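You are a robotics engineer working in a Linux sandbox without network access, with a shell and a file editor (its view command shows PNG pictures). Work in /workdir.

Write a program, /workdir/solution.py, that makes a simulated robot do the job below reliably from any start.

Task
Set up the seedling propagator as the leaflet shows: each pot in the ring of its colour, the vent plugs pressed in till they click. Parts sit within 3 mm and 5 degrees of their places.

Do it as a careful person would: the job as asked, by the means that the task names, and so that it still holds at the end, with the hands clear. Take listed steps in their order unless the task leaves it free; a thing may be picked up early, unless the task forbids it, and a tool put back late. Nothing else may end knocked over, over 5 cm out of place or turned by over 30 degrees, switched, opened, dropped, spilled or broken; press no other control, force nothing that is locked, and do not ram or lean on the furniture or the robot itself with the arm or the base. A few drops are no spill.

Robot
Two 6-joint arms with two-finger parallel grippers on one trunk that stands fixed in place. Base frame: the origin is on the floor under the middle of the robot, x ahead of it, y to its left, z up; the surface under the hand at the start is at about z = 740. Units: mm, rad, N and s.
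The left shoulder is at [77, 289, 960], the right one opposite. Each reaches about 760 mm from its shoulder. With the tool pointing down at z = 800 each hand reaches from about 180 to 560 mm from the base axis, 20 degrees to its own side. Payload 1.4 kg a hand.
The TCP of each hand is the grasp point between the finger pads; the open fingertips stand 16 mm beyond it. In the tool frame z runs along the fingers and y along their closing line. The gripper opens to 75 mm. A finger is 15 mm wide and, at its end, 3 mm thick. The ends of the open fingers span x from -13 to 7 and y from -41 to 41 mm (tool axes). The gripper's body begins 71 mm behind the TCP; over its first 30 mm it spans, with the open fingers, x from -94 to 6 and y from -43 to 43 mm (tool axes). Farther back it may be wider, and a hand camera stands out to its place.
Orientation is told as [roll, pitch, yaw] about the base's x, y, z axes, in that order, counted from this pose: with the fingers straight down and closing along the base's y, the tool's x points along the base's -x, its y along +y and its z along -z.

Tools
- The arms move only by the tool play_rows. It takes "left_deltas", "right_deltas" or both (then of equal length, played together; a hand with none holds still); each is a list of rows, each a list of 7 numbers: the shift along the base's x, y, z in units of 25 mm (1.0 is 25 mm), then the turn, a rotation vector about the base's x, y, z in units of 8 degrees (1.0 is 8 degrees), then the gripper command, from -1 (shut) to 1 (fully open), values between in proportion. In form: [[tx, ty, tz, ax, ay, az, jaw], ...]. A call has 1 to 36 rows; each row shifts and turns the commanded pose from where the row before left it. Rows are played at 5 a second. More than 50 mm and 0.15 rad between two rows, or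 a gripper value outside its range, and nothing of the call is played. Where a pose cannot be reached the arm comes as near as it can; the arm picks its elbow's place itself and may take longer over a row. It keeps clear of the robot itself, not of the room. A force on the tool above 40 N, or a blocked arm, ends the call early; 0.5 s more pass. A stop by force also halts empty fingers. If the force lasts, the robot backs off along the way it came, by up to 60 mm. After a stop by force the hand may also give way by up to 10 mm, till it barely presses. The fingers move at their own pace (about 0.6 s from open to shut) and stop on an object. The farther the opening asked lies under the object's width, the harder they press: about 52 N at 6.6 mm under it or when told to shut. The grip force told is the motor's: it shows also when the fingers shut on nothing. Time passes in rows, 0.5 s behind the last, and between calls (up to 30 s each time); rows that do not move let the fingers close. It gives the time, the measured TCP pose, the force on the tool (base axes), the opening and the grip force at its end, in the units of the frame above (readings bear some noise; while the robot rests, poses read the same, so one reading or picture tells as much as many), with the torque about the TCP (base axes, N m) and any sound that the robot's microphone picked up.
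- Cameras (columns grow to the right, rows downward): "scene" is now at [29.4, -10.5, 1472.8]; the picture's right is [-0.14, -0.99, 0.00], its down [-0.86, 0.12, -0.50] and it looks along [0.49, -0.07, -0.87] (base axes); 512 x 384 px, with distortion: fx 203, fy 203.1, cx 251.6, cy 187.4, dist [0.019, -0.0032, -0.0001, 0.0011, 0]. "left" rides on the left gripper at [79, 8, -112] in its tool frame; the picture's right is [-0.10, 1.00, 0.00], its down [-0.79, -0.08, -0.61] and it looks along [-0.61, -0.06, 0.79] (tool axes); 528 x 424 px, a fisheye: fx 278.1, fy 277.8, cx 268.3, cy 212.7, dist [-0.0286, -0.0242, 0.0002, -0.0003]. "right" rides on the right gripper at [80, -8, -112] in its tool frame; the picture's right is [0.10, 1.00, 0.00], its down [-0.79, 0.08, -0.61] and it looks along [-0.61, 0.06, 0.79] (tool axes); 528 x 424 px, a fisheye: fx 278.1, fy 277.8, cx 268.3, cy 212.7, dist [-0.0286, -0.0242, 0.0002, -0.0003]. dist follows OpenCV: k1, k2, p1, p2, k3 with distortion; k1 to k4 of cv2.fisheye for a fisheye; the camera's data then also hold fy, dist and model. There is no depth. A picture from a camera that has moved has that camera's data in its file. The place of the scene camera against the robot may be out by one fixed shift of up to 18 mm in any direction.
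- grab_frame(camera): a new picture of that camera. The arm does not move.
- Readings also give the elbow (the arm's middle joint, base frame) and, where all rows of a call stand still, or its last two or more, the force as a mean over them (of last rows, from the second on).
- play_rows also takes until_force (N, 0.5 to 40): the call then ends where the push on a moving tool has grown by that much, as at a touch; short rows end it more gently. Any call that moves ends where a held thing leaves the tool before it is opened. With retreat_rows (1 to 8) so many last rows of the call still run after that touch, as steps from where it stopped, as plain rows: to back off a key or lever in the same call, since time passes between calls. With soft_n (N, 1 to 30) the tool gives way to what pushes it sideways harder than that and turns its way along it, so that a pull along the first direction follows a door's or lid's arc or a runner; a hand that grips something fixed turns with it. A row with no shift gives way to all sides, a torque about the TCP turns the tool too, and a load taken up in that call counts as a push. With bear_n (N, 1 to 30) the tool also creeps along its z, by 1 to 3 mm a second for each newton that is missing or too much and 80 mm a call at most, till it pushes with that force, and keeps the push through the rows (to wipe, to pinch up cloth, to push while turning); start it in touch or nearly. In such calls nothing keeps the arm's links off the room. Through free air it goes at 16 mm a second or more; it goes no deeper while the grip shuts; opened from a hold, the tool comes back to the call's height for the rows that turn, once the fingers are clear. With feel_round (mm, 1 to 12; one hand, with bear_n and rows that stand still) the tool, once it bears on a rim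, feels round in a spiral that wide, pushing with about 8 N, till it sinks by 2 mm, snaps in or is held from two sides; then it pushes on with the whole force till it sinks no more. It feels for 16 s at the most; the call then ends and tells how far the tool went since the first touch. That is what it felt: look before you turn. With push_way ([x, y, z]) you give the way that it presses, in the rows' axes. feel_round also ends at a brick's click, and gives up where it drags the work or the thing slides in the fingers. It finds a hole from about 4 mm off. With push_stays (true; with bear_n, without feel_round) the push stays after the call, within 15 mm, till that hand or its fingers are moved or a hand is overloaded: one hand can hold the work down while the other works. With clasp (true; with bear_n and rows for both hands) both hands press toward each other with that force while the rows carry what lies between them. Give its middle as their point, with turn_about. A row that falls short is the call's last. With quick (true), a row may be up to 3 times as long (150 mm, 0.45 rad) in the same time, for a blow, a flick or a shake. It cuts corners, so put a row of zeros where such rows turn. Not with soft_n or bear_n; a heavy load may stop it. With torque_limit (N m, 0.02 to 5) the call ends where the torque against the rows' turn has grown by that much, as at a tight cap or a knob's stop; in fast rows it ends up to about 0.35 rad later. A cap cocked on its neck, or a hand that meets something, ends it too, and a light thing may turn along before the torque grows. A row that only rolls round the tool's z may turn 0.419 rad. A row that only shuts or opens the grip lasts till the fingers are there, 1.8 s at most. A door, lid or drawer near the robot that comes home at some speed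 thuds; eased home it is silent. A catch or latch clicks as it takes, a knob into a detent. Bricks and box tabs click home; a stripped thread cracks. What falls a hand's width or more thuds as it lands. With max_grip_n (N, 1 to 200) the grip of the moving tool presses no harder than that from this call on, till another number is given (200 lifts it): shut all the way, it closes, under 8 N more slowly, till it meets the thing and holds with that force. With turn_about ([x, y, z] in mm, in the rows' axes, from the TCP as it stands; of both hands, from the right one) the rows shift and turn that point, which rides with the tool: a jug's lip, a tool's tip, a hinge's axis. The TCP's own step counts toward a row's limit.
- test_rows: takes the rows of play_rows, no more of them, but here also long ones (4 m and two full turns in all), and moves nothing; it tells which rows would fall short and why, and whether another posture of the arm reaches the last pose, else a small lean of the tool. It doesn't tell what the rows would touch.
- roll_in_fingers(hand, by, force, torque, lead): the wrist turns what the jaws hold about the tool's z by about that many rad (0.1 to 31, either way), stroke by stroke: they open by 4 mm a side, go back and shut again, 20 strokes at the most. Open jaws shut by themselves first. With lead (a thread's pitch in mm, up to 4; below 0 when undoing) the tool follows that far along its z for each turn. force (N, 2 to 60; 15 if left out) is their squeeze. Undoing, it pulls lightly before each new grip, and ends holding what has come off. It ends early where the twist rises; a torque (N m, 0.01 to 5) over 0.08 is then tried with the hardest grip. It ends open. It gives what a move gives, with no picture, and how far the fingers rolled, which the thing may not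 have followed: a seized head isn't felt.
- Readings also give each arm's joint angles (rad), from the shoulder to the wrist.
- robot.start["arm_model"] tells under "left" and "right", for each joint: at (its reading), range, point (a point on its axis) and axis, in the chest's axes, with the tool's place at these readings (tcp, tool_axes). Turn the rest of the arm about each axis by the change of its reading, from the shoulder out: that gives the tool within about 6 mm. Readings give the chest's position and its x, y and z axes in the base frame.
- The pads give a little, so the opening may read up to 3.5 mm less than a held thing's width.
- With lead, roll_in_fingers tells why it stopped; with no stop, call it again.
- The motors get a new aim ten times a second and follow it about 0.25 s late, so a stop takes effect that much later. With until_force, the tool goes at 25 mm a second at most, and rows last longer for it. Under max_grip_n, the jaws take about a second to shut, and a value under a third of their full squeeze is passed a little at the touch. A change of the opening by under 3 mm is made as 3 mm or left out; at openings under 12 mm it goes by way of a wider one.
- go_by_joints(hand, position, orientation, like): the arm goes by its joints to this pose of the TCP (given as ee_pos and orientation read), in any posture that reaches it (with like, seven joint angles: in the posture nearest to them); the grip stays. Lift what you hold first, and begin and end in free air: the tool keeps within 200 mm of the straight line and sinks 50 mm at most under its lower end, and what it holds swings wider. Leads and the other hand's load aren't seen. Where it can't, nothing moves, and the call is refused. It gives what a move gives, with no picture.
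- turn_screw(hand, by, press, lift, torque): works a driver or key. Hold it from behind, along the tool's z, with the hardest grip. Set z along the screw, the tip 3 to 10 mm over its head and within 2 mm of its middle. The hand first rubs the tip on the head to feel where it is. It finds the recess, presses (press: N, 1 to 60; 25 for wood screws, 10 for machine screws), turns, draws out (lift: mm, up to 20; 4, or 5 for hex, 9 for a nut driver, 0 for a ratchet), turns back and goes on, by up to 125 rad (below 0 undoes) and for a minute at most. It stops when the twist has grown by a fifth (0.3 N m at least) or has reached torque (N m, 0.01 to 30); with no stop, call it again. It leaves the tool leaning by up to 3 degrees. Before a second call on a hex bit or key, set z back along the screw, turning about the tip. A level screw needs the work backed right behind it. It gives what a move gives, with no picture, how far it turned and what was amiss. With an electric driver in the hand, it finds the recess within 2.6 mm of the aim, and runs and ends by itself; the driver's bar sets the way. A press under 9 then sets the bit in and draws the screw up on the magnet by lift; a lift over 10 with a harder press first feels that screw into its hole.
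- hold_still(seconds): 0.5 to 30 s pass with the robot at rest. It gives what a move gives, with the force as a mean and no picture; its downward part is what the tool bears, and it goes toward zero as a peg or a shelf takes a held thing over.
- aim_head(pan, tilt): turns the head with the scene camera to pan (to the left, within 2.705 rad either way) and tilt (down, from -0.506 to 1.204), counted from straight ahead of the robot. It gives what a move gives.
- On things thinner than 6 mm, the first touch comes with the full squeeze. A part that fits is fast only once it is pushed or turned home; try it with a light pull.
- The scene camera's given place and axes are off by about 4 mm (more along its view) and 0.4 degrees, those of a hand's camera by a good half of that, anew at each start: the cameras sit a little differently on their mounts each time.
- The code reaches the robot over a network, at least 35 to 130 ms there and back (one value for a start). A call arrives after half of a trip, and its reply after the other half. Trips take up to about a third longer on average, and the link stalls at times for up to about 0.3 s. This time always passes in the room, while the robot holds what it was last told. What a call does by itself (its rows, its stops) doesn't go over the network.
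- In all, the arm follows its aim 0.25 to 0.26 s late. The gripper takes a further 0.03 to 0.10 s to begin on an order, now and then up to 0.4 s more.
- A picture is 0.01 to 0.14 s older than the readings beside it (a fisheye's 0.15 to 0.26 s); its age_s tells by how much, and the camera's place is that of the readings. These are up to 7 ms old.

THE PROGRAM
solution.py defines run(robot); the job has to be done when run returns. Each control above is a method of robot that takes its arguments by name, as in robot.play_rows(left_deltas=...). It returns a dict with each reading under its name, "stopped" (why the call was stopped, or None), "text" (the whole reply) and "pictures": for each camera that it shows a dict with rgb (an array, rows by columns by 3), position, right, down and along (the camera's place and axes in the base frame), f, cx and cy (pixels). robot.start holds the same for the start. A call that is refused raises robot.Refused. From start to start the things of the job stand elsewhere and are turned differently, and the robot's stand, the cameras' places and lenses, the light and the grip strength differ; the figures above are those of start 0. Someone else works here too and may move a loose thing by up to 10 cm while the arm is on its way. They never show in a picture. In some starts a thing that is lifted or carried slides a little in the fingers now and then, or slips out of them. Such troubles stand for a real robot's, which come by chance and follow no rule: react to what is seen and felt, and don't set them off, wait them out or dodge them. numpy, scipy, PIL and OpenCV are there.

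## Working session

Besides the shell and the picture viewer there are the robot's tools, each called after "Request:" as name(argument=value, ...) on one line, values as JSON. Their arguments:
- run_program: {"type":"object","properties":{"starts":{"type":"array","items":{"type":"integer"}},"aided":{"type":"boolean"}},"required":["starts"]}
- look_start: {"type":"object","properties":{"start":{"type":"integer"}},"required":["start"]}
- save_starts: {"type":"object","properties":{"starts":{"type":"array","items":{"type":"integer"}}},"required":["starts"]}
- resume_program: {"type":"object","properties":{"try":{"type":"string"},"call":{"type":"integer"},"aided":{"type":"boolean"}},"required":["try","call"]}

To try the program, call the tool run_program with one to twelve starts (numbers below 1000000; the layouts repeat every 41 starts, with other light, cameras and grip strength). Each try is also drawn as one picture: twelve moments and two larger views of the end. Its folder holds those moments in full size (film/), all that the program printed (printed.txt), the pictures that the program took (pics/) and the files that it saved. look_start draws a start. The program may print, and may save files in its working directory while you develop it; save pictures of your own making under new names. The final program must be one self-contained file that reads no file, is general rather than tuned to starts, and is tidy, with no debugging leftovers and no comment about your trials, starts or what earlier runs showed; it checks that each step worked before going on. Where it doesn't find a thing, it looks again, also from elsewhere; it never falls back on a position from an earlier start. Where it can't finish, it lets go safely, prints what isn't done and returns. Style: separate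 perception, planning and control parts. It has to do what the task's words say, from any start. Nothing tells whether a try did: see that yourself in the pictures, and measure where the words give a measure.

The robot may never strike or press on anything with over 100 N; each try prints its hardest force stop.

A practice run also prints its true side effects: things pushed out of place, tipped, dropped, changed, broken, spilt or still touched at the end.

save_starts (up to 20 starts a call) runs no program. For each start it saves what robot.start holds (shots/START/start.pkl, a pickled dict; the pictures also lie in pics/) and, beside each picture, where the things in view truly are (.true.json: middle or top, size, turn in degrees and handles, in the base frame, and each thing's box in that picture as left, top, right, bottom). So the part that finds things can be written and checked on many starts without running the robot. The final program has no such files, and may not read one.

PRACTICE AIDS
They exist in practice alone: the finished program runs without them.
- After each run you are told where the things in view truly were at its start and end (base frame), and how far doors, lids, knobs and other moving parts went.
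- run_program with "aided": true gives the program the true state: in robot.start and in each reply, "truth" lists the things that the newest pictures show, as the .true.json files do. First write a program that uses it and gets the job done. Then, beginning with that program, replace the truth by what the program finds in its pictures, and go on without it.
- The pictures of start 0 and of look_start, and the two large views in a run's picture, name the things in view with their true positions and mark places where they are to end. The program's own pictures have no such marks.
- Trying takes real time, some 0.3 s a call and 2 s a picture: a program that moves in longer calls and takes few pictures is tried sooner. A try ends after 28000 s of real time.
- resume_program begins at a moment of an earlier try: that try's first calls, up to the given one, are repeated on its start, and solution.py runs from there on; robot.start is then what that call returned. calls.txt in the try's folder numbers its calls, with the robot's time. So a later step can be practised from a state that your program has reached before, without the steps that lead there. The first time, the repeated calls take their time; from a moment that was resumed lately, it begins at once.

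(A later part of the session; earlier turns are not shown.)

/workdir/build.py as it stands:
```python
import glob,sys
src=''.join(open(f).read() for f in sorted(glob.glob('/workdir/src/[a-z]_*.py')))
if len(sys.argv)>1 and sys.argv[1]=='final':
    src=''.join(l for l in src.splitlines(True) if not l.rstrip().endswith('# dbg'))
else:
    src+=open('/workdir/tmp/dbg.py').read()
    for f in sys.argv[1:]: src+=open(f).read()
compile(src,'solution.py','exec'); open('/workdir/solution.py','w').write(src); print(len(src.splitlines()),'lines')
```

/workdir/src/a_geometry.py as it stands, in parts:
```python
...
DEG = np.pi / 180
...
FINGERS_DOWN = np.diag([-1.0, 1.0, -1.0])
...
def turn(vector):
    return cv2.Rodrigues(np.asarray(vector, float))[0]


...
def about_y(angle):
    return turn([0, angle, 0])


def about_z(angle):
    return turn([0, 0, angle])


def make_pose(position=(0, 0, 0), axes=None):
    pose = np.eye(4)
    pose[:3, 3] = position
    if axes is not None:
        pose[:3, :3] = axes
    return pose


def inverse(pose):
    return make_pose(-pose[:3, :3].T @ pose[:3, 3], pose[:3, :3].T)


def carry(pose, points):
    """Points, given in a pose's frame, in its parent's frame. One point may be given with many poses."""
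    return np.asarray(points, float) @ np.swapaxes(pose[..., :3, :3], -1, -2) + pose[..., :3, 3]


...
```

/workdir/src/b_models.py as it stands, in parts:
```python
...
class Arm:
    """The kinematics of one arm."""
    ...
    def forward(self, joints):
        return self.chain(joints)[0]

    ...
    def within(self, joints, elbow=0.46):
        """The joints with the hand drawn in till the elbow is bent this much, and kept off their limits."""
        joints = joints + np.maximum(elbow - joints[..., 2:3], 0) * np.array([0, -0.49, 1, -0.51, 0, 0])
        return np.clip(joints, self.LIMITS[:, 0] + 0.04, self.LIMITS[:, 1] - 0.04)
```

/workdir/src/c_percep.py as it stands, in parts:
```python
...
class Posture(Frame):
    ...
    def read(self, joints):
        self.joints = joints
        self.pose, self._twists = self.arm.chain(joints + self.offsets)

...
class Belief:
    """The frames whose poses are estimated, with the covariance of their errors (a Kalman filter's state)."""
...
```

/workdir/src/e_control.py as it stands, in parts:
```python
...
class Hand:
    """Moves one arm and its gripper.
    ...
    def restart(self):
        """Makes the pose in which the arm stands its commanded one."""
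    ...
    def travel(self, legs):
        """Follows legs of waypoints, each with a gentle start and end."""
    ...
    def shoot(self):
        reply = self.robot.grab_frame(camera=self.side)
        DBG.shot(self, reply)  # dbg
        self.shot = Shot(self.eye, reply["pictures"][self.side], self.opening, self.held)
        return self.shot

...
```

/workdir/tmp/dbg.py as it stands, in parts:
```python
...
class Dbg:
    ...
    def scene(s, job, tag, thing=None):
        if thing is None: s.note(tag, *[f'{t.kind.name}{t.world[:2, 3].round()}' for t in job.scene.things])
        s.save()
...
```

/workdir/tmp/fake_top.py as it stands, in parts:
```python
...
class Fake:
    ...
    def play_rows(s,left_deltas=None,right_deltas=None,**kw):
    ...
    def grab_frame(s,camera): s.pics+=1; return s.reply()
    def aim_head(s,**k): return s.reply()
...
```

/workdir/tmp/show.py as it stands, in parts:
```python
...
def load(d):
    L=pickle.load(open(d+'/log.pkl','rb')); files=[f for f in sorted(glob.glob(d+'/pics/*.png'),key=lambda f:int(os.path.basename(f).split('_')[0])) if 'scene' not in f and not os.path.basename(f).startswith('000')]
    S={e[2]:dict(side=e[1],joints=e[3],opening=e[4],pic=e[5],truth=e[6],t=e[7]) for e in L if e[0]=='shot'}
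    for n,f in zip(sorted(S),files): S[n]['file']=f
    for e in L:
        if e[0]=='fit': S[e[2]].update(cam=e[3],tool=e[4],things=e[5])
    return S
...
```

Request:
run_program(starts=[7,11], aided=true)

```text
start 7: the program ran to its end; ended at 3776 s after 2571 calls; force stops 0; side effects: none; picture: runs/026_start7/film.png
truly, at the start (base frame, mm): green water tray middle [493.0, -18.0, 757.0], turned -177.0 degrees; grey pot rack middle [492.0, -309.0, 762.0], turned 72.0 degrees; clear dome middle [524.0, 206.0, 790.0], turned 26.0 degrees; orange seedling pot middle [280.0, -309.0, 774.0], turned 28.0 degrees; white seedling pot middle [317.0, -203.0, 773.0], turned -17.0 degrees; blue seedling pot middle [307.0, -400.0, 774.0], turned -63.0 degrees; yellow seedling pot middle [296.0, -64.0, 773.0], turned 37.0 degrees; black gauge tube middle [246.0, -205.0, 762.0], turned 24.0 degrees; orange float middle [347.0, 142.0, 773.0], turned 101.0 degrees; red vent plug middle [316.0, 227.0, 750.0], turned -131.0 degrees; red vent plug middle [281.0, 6.0, 750.0], turned -34.0 degrees; sealed seedling dish middle [345.0, 370.0, 748.0], turned 90.0 degrees; moss brick middle [465.0, 370.0, 748.0], turned -2.0 degrees; white seedling box right front ear middle [317.0, 463.0, 741.0], turned to -0.0 degrees (shut 90.0, open 0.0); white seedling box right side middle [406.0, 463.0, 741.0], turned to 0.0 degrees (shut 90.0, open 0.0); white seedling box right back ear middle [493.0, 463.0, 741.0], turned to 0.0 degrees (shut 90.0, open 0.0)
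truly, at the end (base frame, mm): green water tray middle [497.0, -18.0, 757.0], turned -177.0 degrees; grey pot rack middle [499.0, -19.0, 766.0], turned -177.0 degrees; clear dome middle [524.0, 206.0, 790.0], turned 26.0 degrees; orange seedling pot middle [395.0, -262.0, 760.0], turned 152.0 degrees; white seedling pot middle [344.0, -307.0, 761.0], turned 33.0 degrees; blue seedling pot middle [307.0, -400.0, 774.0], turned -63.0 degrees; yellow seedling pot middle [295.0, -64.0, 773.0], turned 37.0 degrees; black gauge tube middle [498.0, -20.0, 766.0], turned 123.0 degrees; orange float middle [543.0, 93.0, 773.0], turned 78.0 degrees; red vent plug middle [316.0, 227.0, 750.0], turned -131.0 degrees; red vent plug middle [274.0, 158.0, 750.0], turned 68.0 degrees; white seedling box right front ear middle [317.0, 463.0, 741.0], turned to -0.0 degrees (shut 90.0, open 0.0); sealed seedling dish middle [345.0, 370.0, 748.0], turned 90.0 degrees; white seedling box inner wall middle [271.0, 570.0, 741.0], turned to 0.0 degrees (shut 90.0, open 0.0); white seedling box wall top middle [295.0, 570.0, 741.0], turned to -0.0 degrees (shut 90.0, open 0.0); white seedling box front wall middle [319.0, 570.0, 741.0], turned to -0.0 degrees (shut 90.0, open 0.0)
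truly, parts that move: white seedling box right front ear turns from 90 (shut) to 0 (open) degrees: -0 at the start, -0 to -0 on the way, -0 at the end; white seedling box right side turns from 90 (shut) to 0 (open) degrees: 0 at the start, 0 to 0 on the way, 0 at the end; white seedling box right back ear turns from 90 (shut) to 0 (open) degrees: 0 at the start, 0 to 0 on the way, 0 at the end; white seedling box inner wall turns from 90 (shut) to 0 (open) degrees: 0 at the start, 0 to 0 on the way, 0 at the end; white seedling box wall top turns from 90 (shut) to 0 (open) degrees: -0 at the start, -0 to -0 on the way, -0 at the end; white seedling box front wall turns from 90 (shut) to 0 (open) degrees: -0 at the start, -0 to -0 on the way, -0 at the end; white seedling box right lid wing turns from 90 (shut) to 0 (open) degrees: 0 at the start, 0 to 0 on the way, 0 at the end
Trying again: the tube does not go in.
Trying again: the tube does not go in.
Trying again: the tube does not go in.
Trying again: the float does not go in.
Trying again: the float does not go in.
Trying again: the float does not go in.
Trying again: the float does not go in.
Trying again: the float does not go in.
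Trying again: the float does not go in.
Trying again: the float does not go in.
Stopped: the float could not be fitted. Not in place: float, yellow pot, white pot, blue pot, orange pot, dome, plug, plug.

start 11: the program ran to its end; ended at 1148 s after 647 calls; force stops 0; side effects: none; picture: runs/026_start11/film.png
truly, at the start (base frame, mm): green water tray middle [356.0, -50.0, 757.0], turned -98.0 degrees; grey pot rack middle [519.0, -300.0, 762.0], turned 79.0 degrees; clear dome middle [412.0, 202.0, 790.0], turned -152.0 degrees; orange seedling pot middle [496.0, -10.0, 774.0], turned -53.0 degrees; white seedling pot middle [322.0, -306.0, 773.0], turned 144.0 degrees; blue seedling pot middle [236.0, -248.0, 774.0], turned -68.0 degrees; yellow seedling pot middle [229.0, -155.0, 773.0], turned 35.0 degrees; black gauge tube middle [230.0, 226.0, 762.0], turned -10.0 degrees; orange float middle [272.0, 114.0, 773.0], turned 87.0 degrees; red vent plug middle [219.0, 73.0, 750.0], turned 63.0 degrees; red vent plug middle [228.0, 298.0, 750.0], turned -137.0 degrees; sealed seedling dish middle [295.0, 420.0, 748.0], turned 90.0 degrees; moss brick middle [415.0, 420.0, 748.0], turned -2.0 degrees; propagator leaflet middle [723.0, -49.0, 873.0], turned -86.0 degrees
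truly, at the end (base frame, mm): green water tray middle [357.0, -48.0, 757.0], turned -98.0 degrees; grey pot rack middle [357.0, -47.0, 766.0], turned 82.0 degrees; clear dome middle [356.0, -48.0, 816.0], turned -98.0 degrees; orange seedling pot middle [376.0, -107.0, 778.0], turned -62.0 degrees; white seedling pot middle [391.0, 6.0, 777.0], turned 86.0 degrees; blue seedling pot middle [323.0, -99.0, 778.0], turned 15.0 degrees; yellow seedling pot middle [339.0, 13.0, 777.0], turned -80.0 degrees; black gauge tube middle [358.0, -46.0, 766.0], turned 52.0 degrees; orange float middle [359.0, -46.0, 781.0], turned -88.0 degrees; red vent plug middle [348.0, -103.0, 848.0], turned -20.0 degrees; red vent plug middle [364.0, 6.0, 848.0], turned -40.0 degrees; sealed seedling dish middle [295.0, 420.0, 748.0], turned 90.0 degrees; white seedling box right front ear middle [267.0, 513.0, 741.0], turned to -0.0 degrees (shut 90.0, open 0.0); white seedling box right side middle [356.0, 513.0, 741.0], turned to 0.0 degrees (shut 90.0, open 0.0); moss brick middle [415.0, 420.0, 748.0], turned -2.0 degrees; white seedling box inner wall middle [221.0, 620.0, 741.0], turned to 0.0 degrees (shut 90.0, open 0.0)
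truly, parts that move: white seedling box right front ear turns from 90 (shut) to 0 (open) degrees: -0 at the start, -0 to -0 on the way, -0 at the end; white seedling box right side turns from 90 (shut) to 0 (open) degrees: 0 at the start, 0 to 0 on the way, 0 at the end; white seedling box inner wall turns from 90 (shut) to 0 (open) degrees: 0 at the start, 0 to 0 on the way, 0 at the end; white seedling box right back ear turns from 90 (shut) to 0 (open) degrees: 0 at the start, 0 to 0 on the way, 0 at the end; white seedling box right lid wing turns from 90 (shut) to 0 (open) degrees: 0 at the start, 0 to 0 on the way, 0 at the end; white seedling box wall top turns from 90 (shut) to 0 (open) degrees: -0 at the start, -0 to -0 on the way, -0 at the end
Trying again: the blue pot is not where it was.
The propagator is set up.
```

```bash
cd /workdir && python tmp/sum.py 026 | cut -c1-260; for s in 7 11; do grep -A34 LAID runs/026_start$s/dbg.txt | grep -v "lower\|align" | cut -c1-210; done
```

```text
026_start11 
    59 float r12/60(4.7) r16.5 
   122 tube l22/-50(5.7) T:'the left forearm leant on something, up to 5 N'] [laying the tube cannot be put down as it is held] r1.56 
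   167 yellow pot r42/-40(3.6) r16.1 
   219 white pot r42/35(2.4) r16.6 S:yellow reloc S:float reloc S:white reloc 
   306 rack r7/15(0.1) .... d0.89 r1.35 ok 
   380 tube l22/5(0.5) .. d0.43 r1.28 ok 
   447 float r12/-60(5.4)> r3.01 
   508 float r12/10(0.0) .. d1.93 r2.07 ok 
   560 blue pot r42/0(0.8) AGAIN [the blue pot is not where it was] S:blue reloc 
   589 white pot r42/-50(6.5)> r1.72 
   651 blue pot r42/10(0.3) . d0.92 r1.36 ok 
   697 white pot r42/10(0.3) . d1.14 r1.63 ok 
   753 orange pot r42/15(0.3) . d0.73 r0.75 ok 
   803 yellow pot r42/-50(4.6)> r3.89 
   850 yellow pot r42/10(0.3) . d1.28 r1.77 ok S:rack 
   920 dome l13/10(0.1) .. d1.68 r1.9 ok 
   982 plug l28/-10(1.4) .. d1.13 P9 r1.3 ok 
  1048 plug r28/-10(2.3) .... d1.72 P9 r0.39 ok S:dome END 1147.6
026_start7 
    60 float l12/-50(1.9) r16.9 
   127 tube r22/45(6.7) T:'the right wrist leant on something, up to 6 N'] T:'the right wrist leant on something, up to 4 N'] r18.6 
   185 orange pot r42/30(2.1) r16.3 
   243 white pot r42/30(1.3) r18.0 
   289 plug l28/45(3.5) RF48/0.93/t85 r16.0 S:orange reloc S:float reloc S:plug reloc S:white reloc 
   381 rack r7/15(0.1) .... d1.42 r1.77 S:tube reloc ok 
   483 plug l28/10(3.5)> AGAIN AGAIN r2.18 S:plug 
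   548 tube r22/70(8.1) r2.74 
   589 tube l22/-50(5.6)> T:'the left forearm leant on something, up to 4 N'] T:'the left forearm leant on something, up to 5 N'] T:'the left forearm leant on something, up to 6 N'] T:'the left forearm leant on something, up to 5 N'] r10.6 
   646 tube r22/15(0.3) ... RF44/0.79/t14 d24.2 .... d20.4 . d20.9 .... d22.3 .. d23.4 .... RF46/0.78/t16 d29.1 .. RF45/0.78/t13 d25.5 .... d23.8 [the tube does not go in] RF57/0.81/t16 r5.29 
   884 tube r22/20(0.6) .. d22.4 ... d22.9 ... d22.4 .. d22.6 .... d22.7 ... RF52/0.71/t18 d28.3 .... d22.6 .. d23.0 [the tube does not go in] r6.93 
  1097 tube r22/15(1.0) . d23.5 . d23.3 ... d23.3 .... RF47/0.73/t18 d29.0 .... d22.4 .. d22.4 . RF45/0.72/t3 d27.4 .... d24.2 [the tube does not go in] r1.37 S:tube 
  1318 tube r22/25(2.6) .... d23.5 .. RF44/0.80/t6 d23.6 .... RF54/0.70/t8 d22.2 .... d16.0 .... RF41/0.73/t9 d22.8 .... d1.39 r1.38 ok 
  1621 float r12/-50(5.8)> r2.6 
  1672 float r12/20(0.7) .. d39.8 . d39.9 .... d40.4 .. RF56/0.80/t2 d45.4 .... d44.0 .... d43.2 .... d43.0 .. d42.7 [the float does not go in] r0.99 
  1901 float r12/20(0.7) .... d40.7 ... d40.5 . d40.7 .. d40.5 . d40.4 ... d40.3 .. d40.9 .. d40.6 [the float does not go in] r1.72 
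  2150 float l12/30(1.9) .... d41.9 .... d41.6 .. d41.8 . d41.9 . d42.0 .. d42.1 .... d43.0 . d42.6 [the float does not go in] r4.29 
  2349 float l12/20(0.5) .. d40.4 ... d40.4 ... d40.6 .... d41.2 .. d41.2 .... d41.8 . d42.0 .... d42.5 [the float does not go in] r4.53 
  2646 float l12/20(0.6) .... d39.6 .... d39.2 .... d39.2 .... d39.1 .... d39.0 .... d39.0 .... d39.0 .... d38.9 [the float does not go in] r1.78 
  3016 float l12/20(1.6) . d39.4 .. d39.7 .. d40.5 .... d40.7 .... d40.9 .... d41.4 .. d41.8 . d41.9 [the float does not go in] r7.89 
  3222 float l12/25(2.0) .... d40.0 .... d39.7 .... d39.5 .... d39.5 .... d39.3 .... d39.2 .. d39.5 .... d39.4 [the float does not go in] r1.29 END 3776.4
 344.8 LAID float[ 438. -151.  747.][-1.  0. -0.] tube[389. 119. 750.][-1.  0. -0.] orange pot[ 388. -286.  757.][-0.   1.   0.2] white pot[ 356. -336.  755.][-0.4  0.9  0.2] plug[369. 200. 754.][ 0. -1.  0.]
 344.8 SEARCH orange pot
 362.2   #51 m3 orange pot 56/0.25 e[-17.6 -20.9  14. ]t0.0/81 BAD float:0.09 white pot:0.29
 362.2    sightings 0.71/[ 377. -292.]t81 0.33/[ 397. -249.]t81
 362.2 relocated orange pot [ 377.2 -291.6  755.2]
 362.2 SEARCH float
 366.6   #52 m1 float 48/0.08 e[27.1 11.7 26. ]t0.0/90 BAD tube:0.26
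 366.6    sightings 0.64/[ 437. -152.]t90
 366.6 relocated float [ 437.5 -151.8  746.8]
 366.6 SEARCH plug
 372.7   #53 m1 plug 34/0.10 e[ -3.  -34.7   0. ]t0.0/0 BAD tube:0.25
 372.7    sightings 0.69/[367. 152.]t0 0.60/[354. 150.]t90 0.68/[370. 155.]t180
 372.7 relocated plug [366.8 151.4 740. ]
 372.7 SEARCH white pot
 381.4   #54 m1 white pot 104/0.25 e[ -7.2 -25.5  13. ]t0.0/81 BAD tube:0.42
 381.4    sightings 0.66/[ 356. -336.]t81
 381.4 relocated white pot [ 356.3 -335.7  755.2]
 381.4 MOVE rack right w 7 tilt 15 cost 0.14 from [ 491. -309.  740.] to [494. -15. 744.] cpu 53
 391.0   #55 m1 rack 414/0.93 e[-1.5 -0.3 -0. ]y0.3t0.0/0 tray 63/1.00 e[ 0.7  2.6 -0. ]y-0.1t0.0/0
 393.5   #56 m1 rack 402/0.84 e[-1.5 -0.3 -0. ]y0.3t0.0/0 tray 56/1.00 e[ 0.7  2.6 -0. ]y-0.1t0.0/0
 396.7   #57 m2 rack 385/0.82 e[-1.6 -0.3 -0. ]y0.3t0.0/0 tray 50/1.00 e[ 0.6  2.5 -0. ]y-0.0t0.0/0
 396.7 grasp miss [-0.1 -0.2 -0.8][ 0.2 -0.5  0. ]
 398.2 closed 7.2 7
 398.2   #58 m1 rack 416/0.83 e[-1.3 -0.2 -0.2]y-0.6t0.1/0 tray 50/1.00 e[ 0.6  2.5 -0. ]y0.0t0.0/0
 400.0   #59 m1 rack 416/0.82 e[-1.3 -0.2 -0.3]y-0.5t0.1/0 tray 54/1.00 e[ 0.6  2.5 -0. ]y0.0t0.0/0
 411.0   #60 m2 rack 417/0.81 e[-0.8 -0.1  0.9]y0.1t0.8/1 tray 210/0.90 e[-0.4  2.1 -0. ]y-0.3t0.0/0
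 418.0   #61 m1 rack 417/0.81 e[-0.6  0.1  0.1]y-0.1t0.5/1 tray 136/0.93 e[-0.6  1.7 -0. ]y-0.1t0.0/0
 422.6   #62 m3 rack 416/0.81 e[-1.4  0.7  0. ]y-0.1t0.1/1 tray 98/0.90 e[-0.7  1.7 -0. ]y-0.1t0.0/0 BAD tube:0.15
 424.2 entered [-1.2 -0.2  0.1][-0.1  0.4  0.1] [ 0.6  0.  -1.2]
 270.4 LAID float[ 392. -322.  747.][0. 1. 0.] yellow pot[512. -87. 757.][-0.  -1.   0.1] white pot[ 322. -322.  755.][0.  1.  0.2]
 270.4 SEARCH yellow pot
 279.0   #43 m2 yellow pot 62/0.15 e[19.1 -1.3 13. ]t0.0/81
 279.0    sightings 0.64/[513. -87.]t81
 279.0 relocated yellow pot [513.  -86.6 755.2]
 279.0 SEARCH float
 284.6   #44 m1 float 43/0.05 e[ 58.7 -41.4  26. ]t0.0/90
 284.6    sightings 0.61/[ 393. -322.]t90
 284.6 relocated float [ 393.3 -322.3  746.8]
 284.6 SEARCH white pot
 292.7   #45 m1 white pot 110/0.29 e[-11.8 -34.6  13. ]t0.0/81
 292.7    sightings
 306.5   #46 m2 white pot 98/0.23 e[-11.8 -34.6  13. ]t0.0/81
 306.5    sightings 0.74/[ 322. -322.]t81
 306.5 relocated white pot [ 322.5 -322.5  755.2]
 306.5 MOVE rack right w 7 tilt 15 cost 0.12 from [ 520. -302.  740.] to [358. -48. 744.] cpu 43
 318.5   #47 m2 rack 417/1.00 e[ 2.1 -2.6 -0. ]y0.3t0.0/0 tray 0/0.00 e[0.6 0.  0. ]y-0.4t0.0/0
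 320.9   #48 m1 rack 521/1.00 e[ 1.8 -2.6 -0. ]y0.3t0.0/0 tray 0/0.00 e[0.6 0.  0. ]y-0.4t0.0/0
 322.8   #49 m1 rack 596/1.00 e[ 1.6 -2.6 -0. ]y0.3t0.0/0 tray 0/0.00 e[0.6 0.  0. ]y-0.4t0.0/0
 327.9 grasp miss [-1.2  0.4 -0.4][-0.  -0.3  0.2]
 329.0 closed 7.4 7
 329.0   #50 m5 rack 599/1.00 e[ 1.  -2.8  0.3]y-0.7t0.1/0 tray 0/0.00 e[0.6 0.  0. ]y-0.4t0.0/0
 330.7   #51 m1 rack 599/1.00 e[ 1.8 -1.7 -0.3]y-0.6t0.3/0 tray 0/0.00 e[0.6 0.  0. ]y-0.4t0.0/0
 342.6   #52 m2 rack 599/0.99 e[ 0.2  0.7 -0.2]y-0.2t0.8/1 tray 310/0.93 e[ 0.7 -0.8  0. ]y0.0t0.0/0
 350.9   #53 m1 rack 600/0.99 e[ 0.8 -0.1 -0.1]y0.3t0.2/0 tray 16/0.82 e[ 0.7 -0.6  0. ]y-0.1t0.0/0
 354.4   #54 m2 rack 600/1.00 e[ 0.3 -1.   0.5]y-0.1t0.7/1 tray 7/0.00 e[ 0.7 -0.6  0. ]y-0.1t0.0/0
 356.2 entered [0.5 0.1 2.5][-0.8  0.9  0.1] [-0.1  0.5 -0.5]
 365.7   #55 m9 rack 600/1.00 e[ 0.1 -1.   0.4]y-0.1t0.1/0 tray 194/0.65 e[1.3 0.  0. ]y-0.1t0.0/0
 368.5   #56 m2 rack 600/1.00 e[ 0.3 -0.6  0.1]y0.6t0.5/1 tray 213/0.65 e[1.4 0.  0. ]y-0.2t0.0/0
```

```bash
cd /workdir && export OMP_NUM_THREADS=1 OPENBLAS_NUM_THREADS=1 && awk '$1>440 && $1<700' runs/026_start7/dbg.txt | grep -v "lower\|align\|entered\|grasp\|closed" | cut -c1-140 | grep -v "plug [0-9]" | head -50
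```

```text
 443.5   #64 m6 rack 415/0.97 e[-0.6  0.1  0.2]y0.0t0.4/1 tray 230/0.84 e[-0.8  1.4 -0. ]y-0.2t0.0/0
 449.8   #65 m5 rack 415/0.98 e[-0.8  0.8 -0.7]y-0.1t0.1/1 tray 237/0.74 e[-1.   1.4 -0. ]y-0.2t0.0/0 BAD tube:0.22
 453.8   #66 m3 rack 344/0.98 e[-0.7  0.6 -0.5]y-0.4t0.2/0 tray 273/0.84 e[-1.   1.4 -0. ]y-0.2t0.0/0
 453.8 down [ 0.7  0.8 -0.5][-0.1 -0.1  0.2] fault 1.42 [0.  0.  1.8]
 457.9   #67 m3 rack 361/0.99 e[-0.6  0.6 -0.1]y-0.4t0.6/0 tray 333/0.80 e[-0.9  1.4  0. ]y-0.2t0.0/0 BAD tube:0.22
 457.9 released [0.8 0.6 0.1][-0.4 -0.3  0.2] fault 1.77
 457.9 SEARCH tube
 466.3   #68 m2 tube 47/0.40 e[-9.9 12.7 11. ]t0.0/90
 466.3    sightings
 482.8   #69 m3 tube 43/0.27 e[-9.8 12.6 11. ]t0.0/90
 482.8    sightings 0.78/[345. 118.]t90 0.78/[390. 118.]t90
 482.8 relocated tube [344.9 118.4 750.9]
 482.8 DONE rack
 482.8 MOVE plug left w 28 tilt 10 cost 3.47 from [366. 156. 740.] to [273. 164. 740.] cpu 64
 499.3 AGAIN
 503.0 AGAIN
 506.6    refit 98/0.53/t6 98/0.53/t6 False
 512.9    refit 100/0.55/t3 100/0.55/t3 False
 522.9    refit 98/0.53/t1 98/0.53/t1 False
 527.4 released [0.1 1.6 1.4][ 0.5  0.1 -0. ] fault 2.18
 527.4 SEARCH plug
 548.2 MOVE tube right w 22 tilt 70 cost 8.09 from [345. 118. 751.] to [333. 110. 751.] cpu 71
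 557.2   #81 m1 tube 51/1.00 e[-1.5  1.8 -0.1]t90.0/90
 560.7   #82 m1 tube 68/1.00 e[-1.9  2.  -0.1]t90.0/90
 562.7   #83 m1 tube 74/0.97 e[-2.1  2.1 -0.1]t90.0/90
 566.7   #84 m3 tube 57/0.95 e[-2.   1.3 -0.2]t88.5/91
 568.5   #85 m1 tube 57/0.94 e[-2.4  1.7  0.4]t88.7/91
 578.1   #86 m2 tube 57/0.96 e[-1.3  0.3  0.2]t90.5/89
 584.8   #87 m5 tube 57/0.87 e[-1.8 -0.6  0.7]t89.3/90
 589.3   #88 m3 tube 67/1.00 e[-2.1 -0.3  1. ]t89.3/90
 589.3 released [-2.3 -0.7 -0.9][-0.7  0.  -0. ] fault 2.74
 589.3 MOVE tube left w 22 tilt -50 cost 5.61 from [335. 111. 752.] to [345. 128. 740.] cpu 74
 609.3   #89 m4 tube 58/0.86 e[-2.1  1.5  1.1]t89.6/90 BAD white pot:0.26
 612.9   #90 m1 tube 66/0.82 e[-1.7  0.4 -0.5]t90.0/90 BAD plug:0.41 white pot:0.26
 615.3   #91 m1 tube 83/0.61 e[-1.6  0.8 -0.5]t90.0/90
 619.2   #92 m3 tube 73/0.47 e[-1.6  0.8 -0.8]t89.9/90
 621.1   #93 m1 tube 73/0.48 e[-2.2  0.  -0.5]t90.2/90 BAD plug:0.35
 621.1    refit 73/0.48/t90 73/0.48/t90 False
 633.2   #94 m2 tube 73/0.51 e[-1.3  2.1 -1.7]t0.3/179
 633.2    refit 73/0.51/t0 69/0.53/t1 False
 638.8 TEXT ['the left forearm leant on something, up to 4 N']
 640.1 TEXT ['the left forearm leant on something, up to 5 N']
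 641.5 TEXT ['the left forearm leant on something, up to 6 N']
 641.5   #95 m6 tube 73/0.50 e[-1.3  1.7 -1.9]t2.4/178
 641.5    refit 73/0.50/t2 72/0.51/t3 False
 643.2 TEXT ['the left forearm leant on something, up to 5 N']
 646.1   #96 m3 tube 63/0.60 e[-1.7  0.9 -0. ]t0.4/180
 646.1 released [-6.9  8.1  0. ][-0.1  0.3  0. ] fault 10.64
 646.1 MOVE tube right w 22 tilt 15 cost 0.33 from [351. 120. 740.] to [491. -17. 744.] cpu 78
 666.2   #97 m4 tube 51/0.84 e[-1.9  0.   0. ]t0.2/180 rack 188/1.00 e[-1.3  1.3  0.1]y-0.4t0.2/0
```

```bash
cd /workdir && export OMP_NUM_THREADS=1 OPENBLAS_NUM_THREADS=1 && python tmp/show.py 026_start7 0.7 6 69:\!tube:40 81:\!tube:40 83:\!tube:60 89:\!tube:50 91:\!tube:60 93:\!tube:60 96:\!tube:50 97:\!tube:40 99:\!tube:60 73:plug:50 75:plug:50 77:\!plug:50 && cp tmp/m.png tmp/m1.png && grep -n "MOVE tube" -A4 runs/026_start11/dbg.txt | tail -5 | cut -c1-100; cat > tmp/links.py <<'E'
exec(open('/workdir/tmp/dev.py').read())
L=pickle.load(open('runs/'+sys.argv[1]+'/log.pkl','rb'))
for t in map(float,sys.argv[2:]):
    e=min((e for e in L if e[0]=='play'),key=lambda e:abs(e[7]-t)); A=Arm(e[1]); q=e[3]
    point,axes,P=A.base,np.eye(3),[]
    ways = np.array([[0, 0, -A.sign], [0, 1, 0], [0, 1, 0], [0, 1, 0], [0, 0, A.sign], [-A.sign, 0, 0]]); links = [[A.SHOULDER, 0, 0], [0, 0, A.UPPER], A.FORE, [A.WRIST, 0, 0], [0, 0, 0], A.FLANGE @ A.TOOL]
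    for a,w,l in zip(q-np.array([0,0,1,0,1,0])*np.pi/2,ways,links): axes=axes@turn(a*w); point=point+axes@l; P.append(point.round())
    print(t,e[1],q.round(2),'elbow',P[1],'j4',P[2],'j5',P[3],'tcp',P[5],'z',A.forward(q)[:3,2])
E
python tmp/links.py 026_start7 638.8 641.5 $(grep leant runs/026_start7/dbg.txt | head -2 | cut -c1-6); python tmp/links.py 026_start11 $(grep leant runs/026_start11/dbg.txt | cut -c1-6); grep -h "leant" runs/0[12]*/dbg.txt | wc -l;  grep -l "leant" runs/0[12]*/dbg.txt
```

```text
131: 380.5 MOVE tube left w 22 tilt 5 cost 0.52 from [243. 217. 740.] to [358. -47. 744.] cpu 48
132- 397.4   #60 m3 tube 39/1.00 e[ 1.1  0.1 -0.4]t0.1/0 rack 20/0.94 e[ 0.7 -0.1 -0. ]y-0.0t0.0/0
133- 400.6   #61 m1 tube 68/1.00 e[ 1.2  0.1 -0.4]t0.1/0 rack 0/0.00 e[ 0.7 -0.  -0. ]y-0.0t0.0/0
134- 406.2   #62 m4 tube 77/1.00 e[ 1.1  0.1 -0.4]t0.2/0 rack 0/0.00 e[ 0.7 -0.  -0. ]y-0.0t0.0/0
135- 406.2 grasp miss [-0.7  0.5  0.2][-0.1 -0.5 -0.1]
638.8 left [ 1.03  0.96  1.63  1.    2.29 -0.87] elbow [ 182.   98. 1112.] j4 [275. -56. 935.] j5 [258. -29. 868.] tcp [338. 100. 787.] z [ 0.4   0.62 -0.68]
641.5 left [ 1.03  0.97  1.62  0.99  2.29 -0.87] elbow [ 183.   97. 1110.] j4 [275. -57. 933.] j5 [259. -30. 866.] tcp [339.  98. 784.] z [ 0.4   0.61 -0.68]
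181.2 right [ 1.22  0.94  1.7   0.19  2.25 -1.95] elbow [ 141.  -82. 1116.] j4 [201.  78. 930.] j5 [208. 100. 860.] tcp [352.  97. 766.] z [ 0.67  0.   -0.74]
182.7 right [ 1.21  0.94  1.7   0.19  2.25 -1.95] elbow [ 142.  -82. 1116.] j4 [202.  78. 931.] j5 [210.  99. 861.] tcp [354.  96. 767.] z [ 0.67  0.01 -0.74]
144.3 left [ 0.82  0.91  1.9   1.14  1.89 -0.36] elbow [ 216.  133. 1122.] j4 [309.  33. 910.] j5 [273.  72. 859.] tcp [226. 220. 784.] z [-0.24  0.72 -0.65]
7
runs/026_start11/dbg.txt
runs/026_start7/dbg.txt
```

View /workdir/tmp/m1.png

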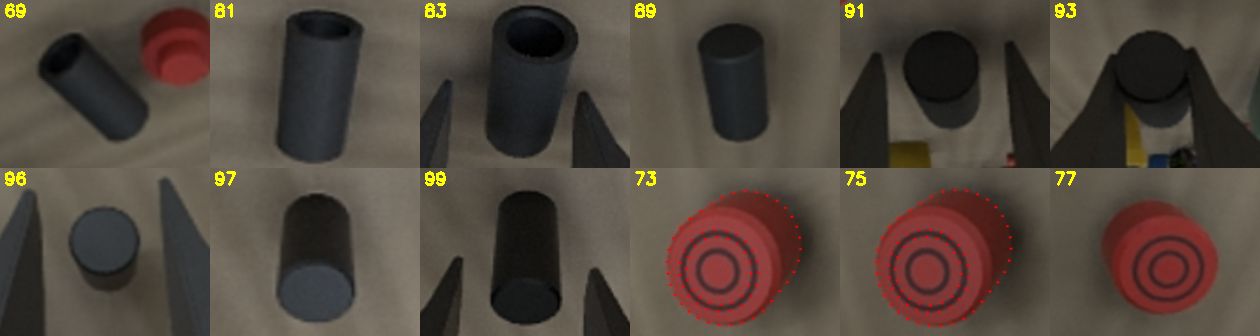

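```bash
cd /workdir && export OMP_NUM_THREADS=1 OPENBLAS_NUM_THREADS=1 && cat > tmp/selfhit.py <<'E'
exec(open('/workdir/tmp/dev.py').read())
import re
def frames(A,q):
    point,axes,P=A.base,np.eye(3),[]
    ways = np.array([[0, 0, -A.sign], [0, 1, 0], [0, 1, 0], [0, 1, 0], [0, 0, A.sign], [-A.sign, 0, 0]]); links = [[A.SHOULDER, 0, 0], [0, 0, A.UPPER], A.FORE, [A.WRIST, 0, 0], [0, 0, 0], A.FLANGE @ A.TOOL]
    for a,w,l in zip(q-np.array([0,0,1,0,1,0])*np.pi/2,ways,links): axes=axes@turn(a*w); point=point+axes@l; P.append(make_pose(point,axes))
    return P
R=[]
for d in sorted(glob.glob('runs/01[5-9]*')+glob.glob('runs/02[0-9]*')):
    try: L=pickle.load(open(d+'/log.pkl','rb'))
    except Exception: continue
    hits=[float(l.split()[0]) for l in open(d+'/dbg.txt') if 'forearm leant' in l]
    for e in L:
        if e[0]!='play': continue
        A=Arm(e[1]); F=frames(A,e[3]); T=A.forward(e[3]); cam=carry(T,[79,0,-112]); loc=carry(inverse(F[2]),cam)
        R.append((any(abs(e[7]-h)<0.06 for h in hits),*loc,*e[3][3:],carry(T,[-94,0,-71])[2],e[3][0],int(d[5:8]),int(d.split('start')[1]),e[7]))
R=np.array(R); print(R[R[:,0]>0])
d=np.hypot(R[:,2],R[:,3]); k=np.argsort(d); print(R[k[:200:14]])
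print(R[np.argsort(R[:,7])[:200:20]]); print(R[np.argsort(-R[:,8])[:300:30]])
E
python tmp/selfhit.py
```

```text
[[   1.    -58.52   58.07 -149.67    1.15    1.89   -0.36  759.37    0.82   26.     11.    144.3 ]
 [   1.    -37.62  106.72  -87.39    1.      2.29   -0.87  766.73    1.03   26.      7.    638.8 ]
 [   1.    -36.6   106.78  -87.7     0.99    2.29   -0.87  765.54    1.03   26.      7.    640.1 ]
 [   1.    -36.89  106.76  -87.83    0.99    2.29   -0.87  764.41    1.03   26.      7.    641.5 ]
 [   1.    -37.21  106.68  -87.44    0.99    2.29   -0.87  766.13    1.03   26.      7.    643.2 ]]
[[   0.    176.96    5.74  -14.67   -0.68    1.4    -0.03  892.06   -0.49   18.     26.    175.8 ]
 [   0.    175.85    4.18  -27.21   -0.61    1.66    0.07  913.48   -0.12   18.     13.    463.9 ]
 [   0.    179.77   -8.89  -39.91   -0.45    0.99   -0.38  963.9    -0.14   18.     13.    561.7 ]
 [   0.    173.11  -19.17  -67.87   -0.25    2.14    0.49  955.2     0.71   18.      5.    794.3 ]
 [   0.    160.51    3.98  -76.83   -0.31    1.48   -0.07  888.32    0.65   18.     17.   1012.  ]
 [   0.    168.39  -19.71  -78.97   -0.18    2.14    0.49  954.81    0.71   18.      5.    789.  ]
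 [   0.    156.05    3.86  -85.45   -0.26    1.48   -0.07  886.47    0.65   23.     17.    960.5 ]
 [   0.    155.02   -2.77  -87.35   -0.25    1.47   -0.07  882.99   -0.4    23.     26.    170.2 ]
 [   0.    152.67    2.57  -90.96   -0.23    1.56    0.02  913.92    0.54   18.     22.    622.8 ]
 [   0.    177.16   59.33  -72.98    0.16    0.93   -1.21  907.18    0.3    26.      7.    612.9 ]
 [   0.    176.72   -9.72  -97.2     0.17    0.57   -1.    925.02    0.81   26.     11.     97.  ]
 [   0.    146.85    2.6  -100.09   -0.17    1.57    0.02  893.66    0.54   23.     22.    389.1 ]
 [   0.    -42.43  -97.64  -31.5     0.9     2.69   -1.13  756.      0.81   18.     28.    258.8 ]
 [   0.    156.09  -34.18  -97.46   -0.05    2.03    0.56  941.17    0.73   16.     17.    374.4 ]
 [   0.    154.83  -33.72  -99.46   -0.03    2.03    0.55  949.72    0.73   16.     17.    372.  ]]
[[   0.     17.82 -122.29  -16.95    0.14    2.4    -1.45  749.18    0.56   26.      7.    284.6 ]
 [   0.    -53.4  -100.61  -58.05    1.07    2.53   -0.92  756.35    0.38   26.     11.    504.3 ]
 [   0.    -66.03  -97.62  -93.33    1.25    2.23   -0.72  759.25    0.54   26.      7.    239.8 ]
 [   0.    -23.15 -104.49 -102.4     0.87    2.22   -0.82  763.02    0.58   26.     11.    268.8 ]
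 [   0.     -4.26 -121.11  -34.77    0.81    0.74    1.35  766.99    0.65   23.     28.    290.9 ]
 [   0.    -38.99   98.38 -116.73    1.06    2.07   -0.73  771.24    0.75   26.      7.    342.2 ]
 [   0.    -49.63  111.87  -47.38    1.28    0.73    1.05  778.31   -0.11   26.      7.   1668.9 ]
 [   0.    -27.96  110.42  -71.99    0.88    0.77    0.99  780.29    0.65   18.     28.    313.3 ]
 [   0.    -18.66  117.69  -24.94    1.15    0.68    1.35  784.41    0.11   26.     11.    838.1 ]
 [   0.     -5.41 -121.06  -32.94    0.86    0.74    1.36  789.48    0.67   23.     28.    287.9 ]]
[[   0.     53.12 -123.44   26.45    0.33    2.27   -1.92  772.6     1.24   26.      7.    174.7 ]
 [   0.     34.31   -6.   -174.31    0.61    1.58    0.05  899.55    1.15   17.     10.    401.9 ]
 [   0.      8.4   -10.2  -177.25    0.76    1.57    0.08  924.25    1.11   23.     17.    712.9 ]
 [   0.    -60.83   43.07 -159.99    1.19    1.5     0.33  821.34    1.1    26.     11.   1078.1 ]
 [   0.    -61.     42.61 -160.23    1.19    1.51    0.33  821.18    1.1    26.     11.   1073.8 ]
 [   0.     20.8   -20.54 -187.27    0.88    2.22    0.57  966.45    1.09   26.      7.    110.1 ]
 [   0.    134.66   -7.77 -117.43   -0.03    1.37   -0.15  882.82    1.03   23.     17.   1080.5 ]
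 [   0.    -35.08  108.55  -80.2     0.97    2.33   -0.92  783.78    1.01   26.      7.    100.  ]
 [   0.    -14.14    9.78 -177.07    0.89    1.53   -0.1   901.91    0.99   17.     10.    288.8 ]
 [   0.     62.73 -126.01 -102.44    0.93    1.64   -1.48  883.14    0.97   16.     11.    433.6 ]]
```

```bash
cd /workdir && grep -n "14[0-9]\.[0-9]" runs/026_start11/calls.txt | head -8; python - <<'E'
import pickle,numpy as np
np.set_printoptions(precision=0,suppress=True,linewidth=200)
for run,ts in(('026_start11',(138,147)),('026_start7',(634,644))):
    L=pickle.load(open(f'/workdir/runs/{run}/log.pkl','rb')); t=0
    for e in L:
        if e[0]=='play':
            t=e[7]
            if ts[0]<t<ts[1]: print(round(t,1),e[1],e[5].round(1).tolist(),((e[2][-1]-e[3])*1000).round() if len(e[2]) else '')
        if e[0]=='fit' and ts[0]<t<ts[1]: print('  tool',e[4][:3,3],(e[4][:3,:3]*100).T.ravel(),'corner',e[4][:3,:3]@[-94,0,-71]+e[4][:3,3],[(n,w[:3,3]) for n,w,*_ in e[5] if np.hypot(*(w[:2,3]-e[4][:2,3]))<200])
E
```

```text
55:55 140.5 s play_rows
56:56 140.5 s grab_frame
57:57 142.7 s play_rows
58:58 142.8 s grab_frame
59:59 144.3 s play_rows
60:60 144.3 s grab_frame
61:61 145.7 s play_rows
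62:62 145.8 s grab_frame
139.5 left [-1.2, 0.6, 0.9] [  4.  12.   5. -11.   9.   4.]
140.5 left [-0.2, -0.2, 0.0] [  4.  12.   5. -11.   9.   4.]
  tool [226. 224. 861.] [-16.  61.  78.  97.  26.  -1. -21.  75. -63.] corner [255. 114. 833.] [('dome', array([413., 203., 740.])), ('plug', array([227., 301., 740.])), ('plug', array([219.,  75., 740.])), ('tube', array([229., 228., 740.]))]
142.7 left [-0.5, 0.9, 0.5] [ -5.  12.  -8. -11.   8.  -6.]
  tool [229. 222. 805.] [-16.  62.  77.  97.  25.  -0. -20.  74. -64.] corner [258. 110. 779.] [('dome', array([412., 204., 740.])), ('plug', array([227., 300., 740.])), ('plug', array([219.,  75., 740.])), ('tube', array([229., 228., 740.]))]
144.3 left [-0.4, 0.8, 0.9] [ -5.  23.  -7. -13.   7.  -6.]
  tool [232. 221. 785.] [-17.  63.  76.  97.  26.   0. -20.  74. -65.] corner [262. 110. 759.] [('dome', array([412., 204., 740.])), ('plug', array([228., 299., 740.])), ('plug', array([219.,  75., 740.])), ('tube', array([230., 228., 740.]))]
145.7 left [-0.2, 0.3, 0.7] 
  tool [232. 221. 785.] [-17.  63.  76.  97.  26.  -0. -20.  73. -65.] corner [262. 110. 759.] [('dome', array([412., 205., 740.])), ('plug', array([228., 299., 740.])), ('plug', array([219.,  75., 740.])), ('tube', array([230., 228., 740.]))]
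635.2 left [-0.6, 0.5, 0.2] [  9.  18. -18.  10.  -4.  11.]
636.4 left [0.4, 1.5, 0.8] [  7.  26. -16.  19.   6.  13.]
637.6 left [0.0, 0.7, 1.8] [ 8. 28. -5. 11.  6.  9.]
638.8 left [0.3, 1.0, 1.1] [ 5. 31.  1.  7.  6.  5.]
640.1 left [-0.1, 0.1, 1.5] [ 5. 41.  3. 15. -0.  1.]
641.5 left [0.3, 1.3, 2.1] [ 5. 39. 11. 18.  2.  4.]
  tool [347. 115. 784.] [ 29.  60.  74.  88. -47.   3.  37.  65. -67.] corner [294.  13. 761.] [('tray', array([493., -17., 740.])), ('rack', array([490., -17., 744.])), ('dome', array([522., 207., 740.])), ('yellow pot', array([293., -62., 740.])), ('plug', array([273., 159., 735.])), ('plug', array([314., 229., 740.])), ('tube', array([351., 120., 745.]))]
643.2 left [0.6, -0.1, -0.2] [ 7. -2. -7. 11. -4.  5.]
```

```bash
cd /workdir && export OMP_NUM_THREADS=1 OPENBLAS_NUM_THREADS=1 && cat > tmp/corner.py <<'E'
exec(open('/workdir/tmp/dev.py').read())
for d in sorted(glob.glob('runs/01[5-9]*')+glob.glob('runs/02[0-9]*')):
    try: L=pickle.load(open(d+'/log.pkl','rb'))
    except Exception: continue
    hits=[float(l.split()[0]) for l in open(d+'/dbg.txt') if 'leant' in l]
    for e in L:
        if e[0]=='play': p=e
        if e[0]=='fit' and carry(e[4],[-94,0,-71])[2]<768:
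            print(d[5:],p[1][0],round(p[7],1),'HIT' if any(abs(p[7]-h)<0.06 for h in hits) else '',round(carry(e[4],[-94,0,-71])[2]),'tcp',round(e[4][2,3]),'tilt',round(np.degrees(np.arccos(-e[4][2,2]))),p[3].round(1))
E
python tmp/corner.py | awk 'NR%2==0 || /HIT/' | head -40
```

```text
018_start28 r 262.3  753 tcp 812 tilt 67 [ 0.8  1.   1.6  0.9  2.7 -1.1]
018_start28 r 268.9  751 tcp 810 tilt 67 [ 0.8  1.   1.6  0.9  2.7 -1.1]
023_start28 l 278.1  756 tcp 784 tilt 51 [0.8 1.  1.5 1.  0.8 1.2]
026_start11 l 144.3 HIT 759 tcp 785 tilt 50 [ 0.8  0.9  1.9  1.1  1.9 -0.4]
026_start11 l 162.7  758 tcp 784 tilt 50 [ 0.9  0.9  1.9  1.1  2.  -0.5]
026_start11 r 504.3  754 tcp 801 tilt 61 [ 0.4  1.   1.6  1.1  2.5 -0.9]
026_start11 r 845.8  750 tcp 782 tilt 53 [0.1 1.3 1.  1.1 0.7 1.4]
026_start7 r 181.2 HIT 758 tcp 776 tilt 46 [ 1.2  0.9  1.7  0.2  2.2 -2. ]
026_start7 r 238.4  757 tcp 785 tilt 51 [ 0.5  1.1  1.5  1.2  2.2 -0.7]
026_start7 l 340.5  768 tcp 770 tilt 38 [ 0.7  1.   1.5  1.1  2.1 -0.7]
026_start7 l 641.5 HIT 761 tcp 784 tilt 48 [ 1.   1.   1.6  1.   2.3 -0.9]
```

```bash
cd /workdir && cat > tmp/exp_see.py <<'E'
def run(robot):
    robot.aim_head(pan=0.35,tilt=1.15); robot.grab_frame(camera='scene')
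    h=Hand(robot,'right',Belief()); h.restart()
    T=make_pose([430,-210,900],about_z(130*DEG)@about_y(-45*DEG)@FINGERS_DOWN)
    T=make_pose([400,-190,900],about_z(95*DEG)@about_y(-42*DEG)@FINGERS_DOWN)
    h.travel([np.linspace(h.joints,h.arm.within(h.arm.inverse(T)),20)]); h.shoot()
    print(robot.play_rows(left_deltas=[[0,0,0,0,0,0,0]])['text'][-400:])
E
python - <<'E'
exec(open('/workdir/tmp/dev.py').read())
T=make_pose([400,-190,900],about_z(95*DEG)@about_y(-42*DEG)@FINGERS_DOWN); print(Arm('right').inverse(T))
E
python build.py tmp/exp_see.py
```

```text
[ 0.09  0.35  1.79  1.    0.84 -1.57]
2151 lines
```

Request:
resume_program(try="026_start11", call=59, aided=true)

```text
start 11: the program crashed; ended at 146 s after 2 calls; force stops 0; side effects: prop tray is still touched; picture: runs/027_start11/film.png
truly, at the start (base frame, mm): green water tray middle [356.0, -50.0, 757.0], turned -98.0 degrees; grey pot rack middle [519.0, -300.0, 762.0], turned 79.0 degrees; clear dome middle [412.0, 202.0, 790.0], turned -152.0 degrees; orange seedling pot middle [496.0, -10.0, 774.0], turned -53.0 degrees; white seedling pot middle [322.0, -306.0, 773.0], turned 144.0 degrees; blue seedling pot middle [236.0, -248.0, 774.0], turned -68.0 degrees; yellow seedling pot middle [229.0, -155.0, 773.0], turned 35.0 degrees; black gauge tube middle [230.0, 226.0, 762.0], turned -10.0 degrees; orange float middle [272.0, 114.0, 773.0], turned 87.0 degrees; red vent plug middle [219.0, 73.0, 750.0], turned 63.0 degrees; red vent plug middle [228.0, 298.0, 750.0], turned -137.0 degrees; sealed seedling dish middle [295.0, 420.0, 748.0], turned 90.0 degrees; moss brick middle [415.0, 420.0, 748.0], turned -2.0 degrees; propagator leaflet middle [723.0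, -49.0, 873.0], turned -86.0 degrees
truly, at the end (base frame, mm): green water tray middle [357.0, -51.0, 757.0], turned -98.0 degrees; grey pot rack middle [519.0, -300.0, 762.0], turned 79.0 degrees; clear dome middle [412.0, 202.0, 790.0], turned -152.0 degrees; orange seedling pot middle [496.0, -10.0, 774.0], turned -53.0 degrees; white seedling pot middle [322.0, -306.0, 773.0], turned 144.0 degrees; blue seedling pot middle [236.0, -248.0, 774.0], turned -68.0 degrees; yellow seedling pot middle [229.0, -155.0, 773.0], turned 35.0 degrees; black gauge tube middle [230.0, 226.0, 762.0], turned -10.0 degrees; orange float middle [392.0, -288.0, 747.0], turned -1.0 degrees; red vent plug middle [219.0, 73.0, 750.0], turned 63.0 degrees; red vent plug middle [228.0, 298.0, 750.0], turned -137.0 degrees; sealed seedling dish middle [295.0, 420.0, 748.0], turned 90.0 degrees; moss brick middle [415.0, 420.0, 748.0], turned -2.0 degrees; white seedling box right front ear middle [267.0, 513.0, 741.0], turned to -0.0 degrees (shut 90.0, open 0.0); white seedling box right side middle [356.0, 513.0, 741.0], turned to 0.0 degrees (shut 90.0, open 0.0); white seedling box right back ear middle [443.0, 513.0, 741.0], turned to 0.0 degrees (shut 90.0, open 0.0)
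truly, parts that move: white seedling box right front ear turns from 90 (shut) to 0 (open) degrees: -0 at the start, -0 to -0 on the way, -0 at the end; white seedling box right side turns from 90 (shut) to 0 (open) degrees: 0 at the start, 0 to 0 on the way, 0 at the end; white seedling box inner wall turns from 90 (shut) to 0 (open) degrees: 0 at the start, 0 to 0 on the way, 0 at the end; white seedling box right back ear turns from 90 (shut) to 0 (open) degrees: 0 at the start, 0 to 0 on the way, 0 at the end; white seedling box right lid wing turns from 90 (shut) to 0 (open) degrees: 0 at the start, 0 to 0 on the way, 0 at the end
Traceback (most recent call last):
  File "solution.py", line 2147, in run
    h=Hand(robot,'right',Belief()); h.restart()
  File "solution.py", line 1547, in __init__
    self.eye = Eye(self.arm, inverse(tool) @ camera_pose(robot.start["pictures"][side]), belief)
                                                         ~~~~~~~~~~~~~~~~~~~~~~~^^^^^^
KeyError: 'right'
```

```bash
cd /workdir && ls runs/027_start11 runs/027_start11/pics runs/027_start11/film | head -40 | tr '\n' ' '; python - <<'E'
import cv2,glob
f=sorted(glob.glob('/workdir/runs/027_start11/pics/*scene.png'))[-1]
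a=cv2.imread(f); a=cv2.resize(a[90:290,130:380],None,fx=3,fy=3,interpolation=cv2.INTER_CUBIC)
b=cv2.imread(sorted(glob.glob('/workdir/runs/027_start11/film/*.png'))[-1]); print(b.shape)
b=cv2.resize(b,None,fx=600/b.shape[0],fy=600/b.shape[0])
import numpy as np; cv2.imwrite('/workdir/tmp/m.png',np.hstack([a,b]))
E
```

```text
runs/027_start11: calls.txt dbg.txt film film.png pics printed.txt solution.py  runs/027_start11/film: 00_0s.png 01_12s.png 02_20s.png 03_37s.png 04_52s.png 05_59s.png 06_92s.png 07_97s.png 08_113s.png 09_126s.png 10_140s.png 11_146s.png  runs/027_start11/pics: 078_scene.json 078_scene.png (400, 640, 3)
```

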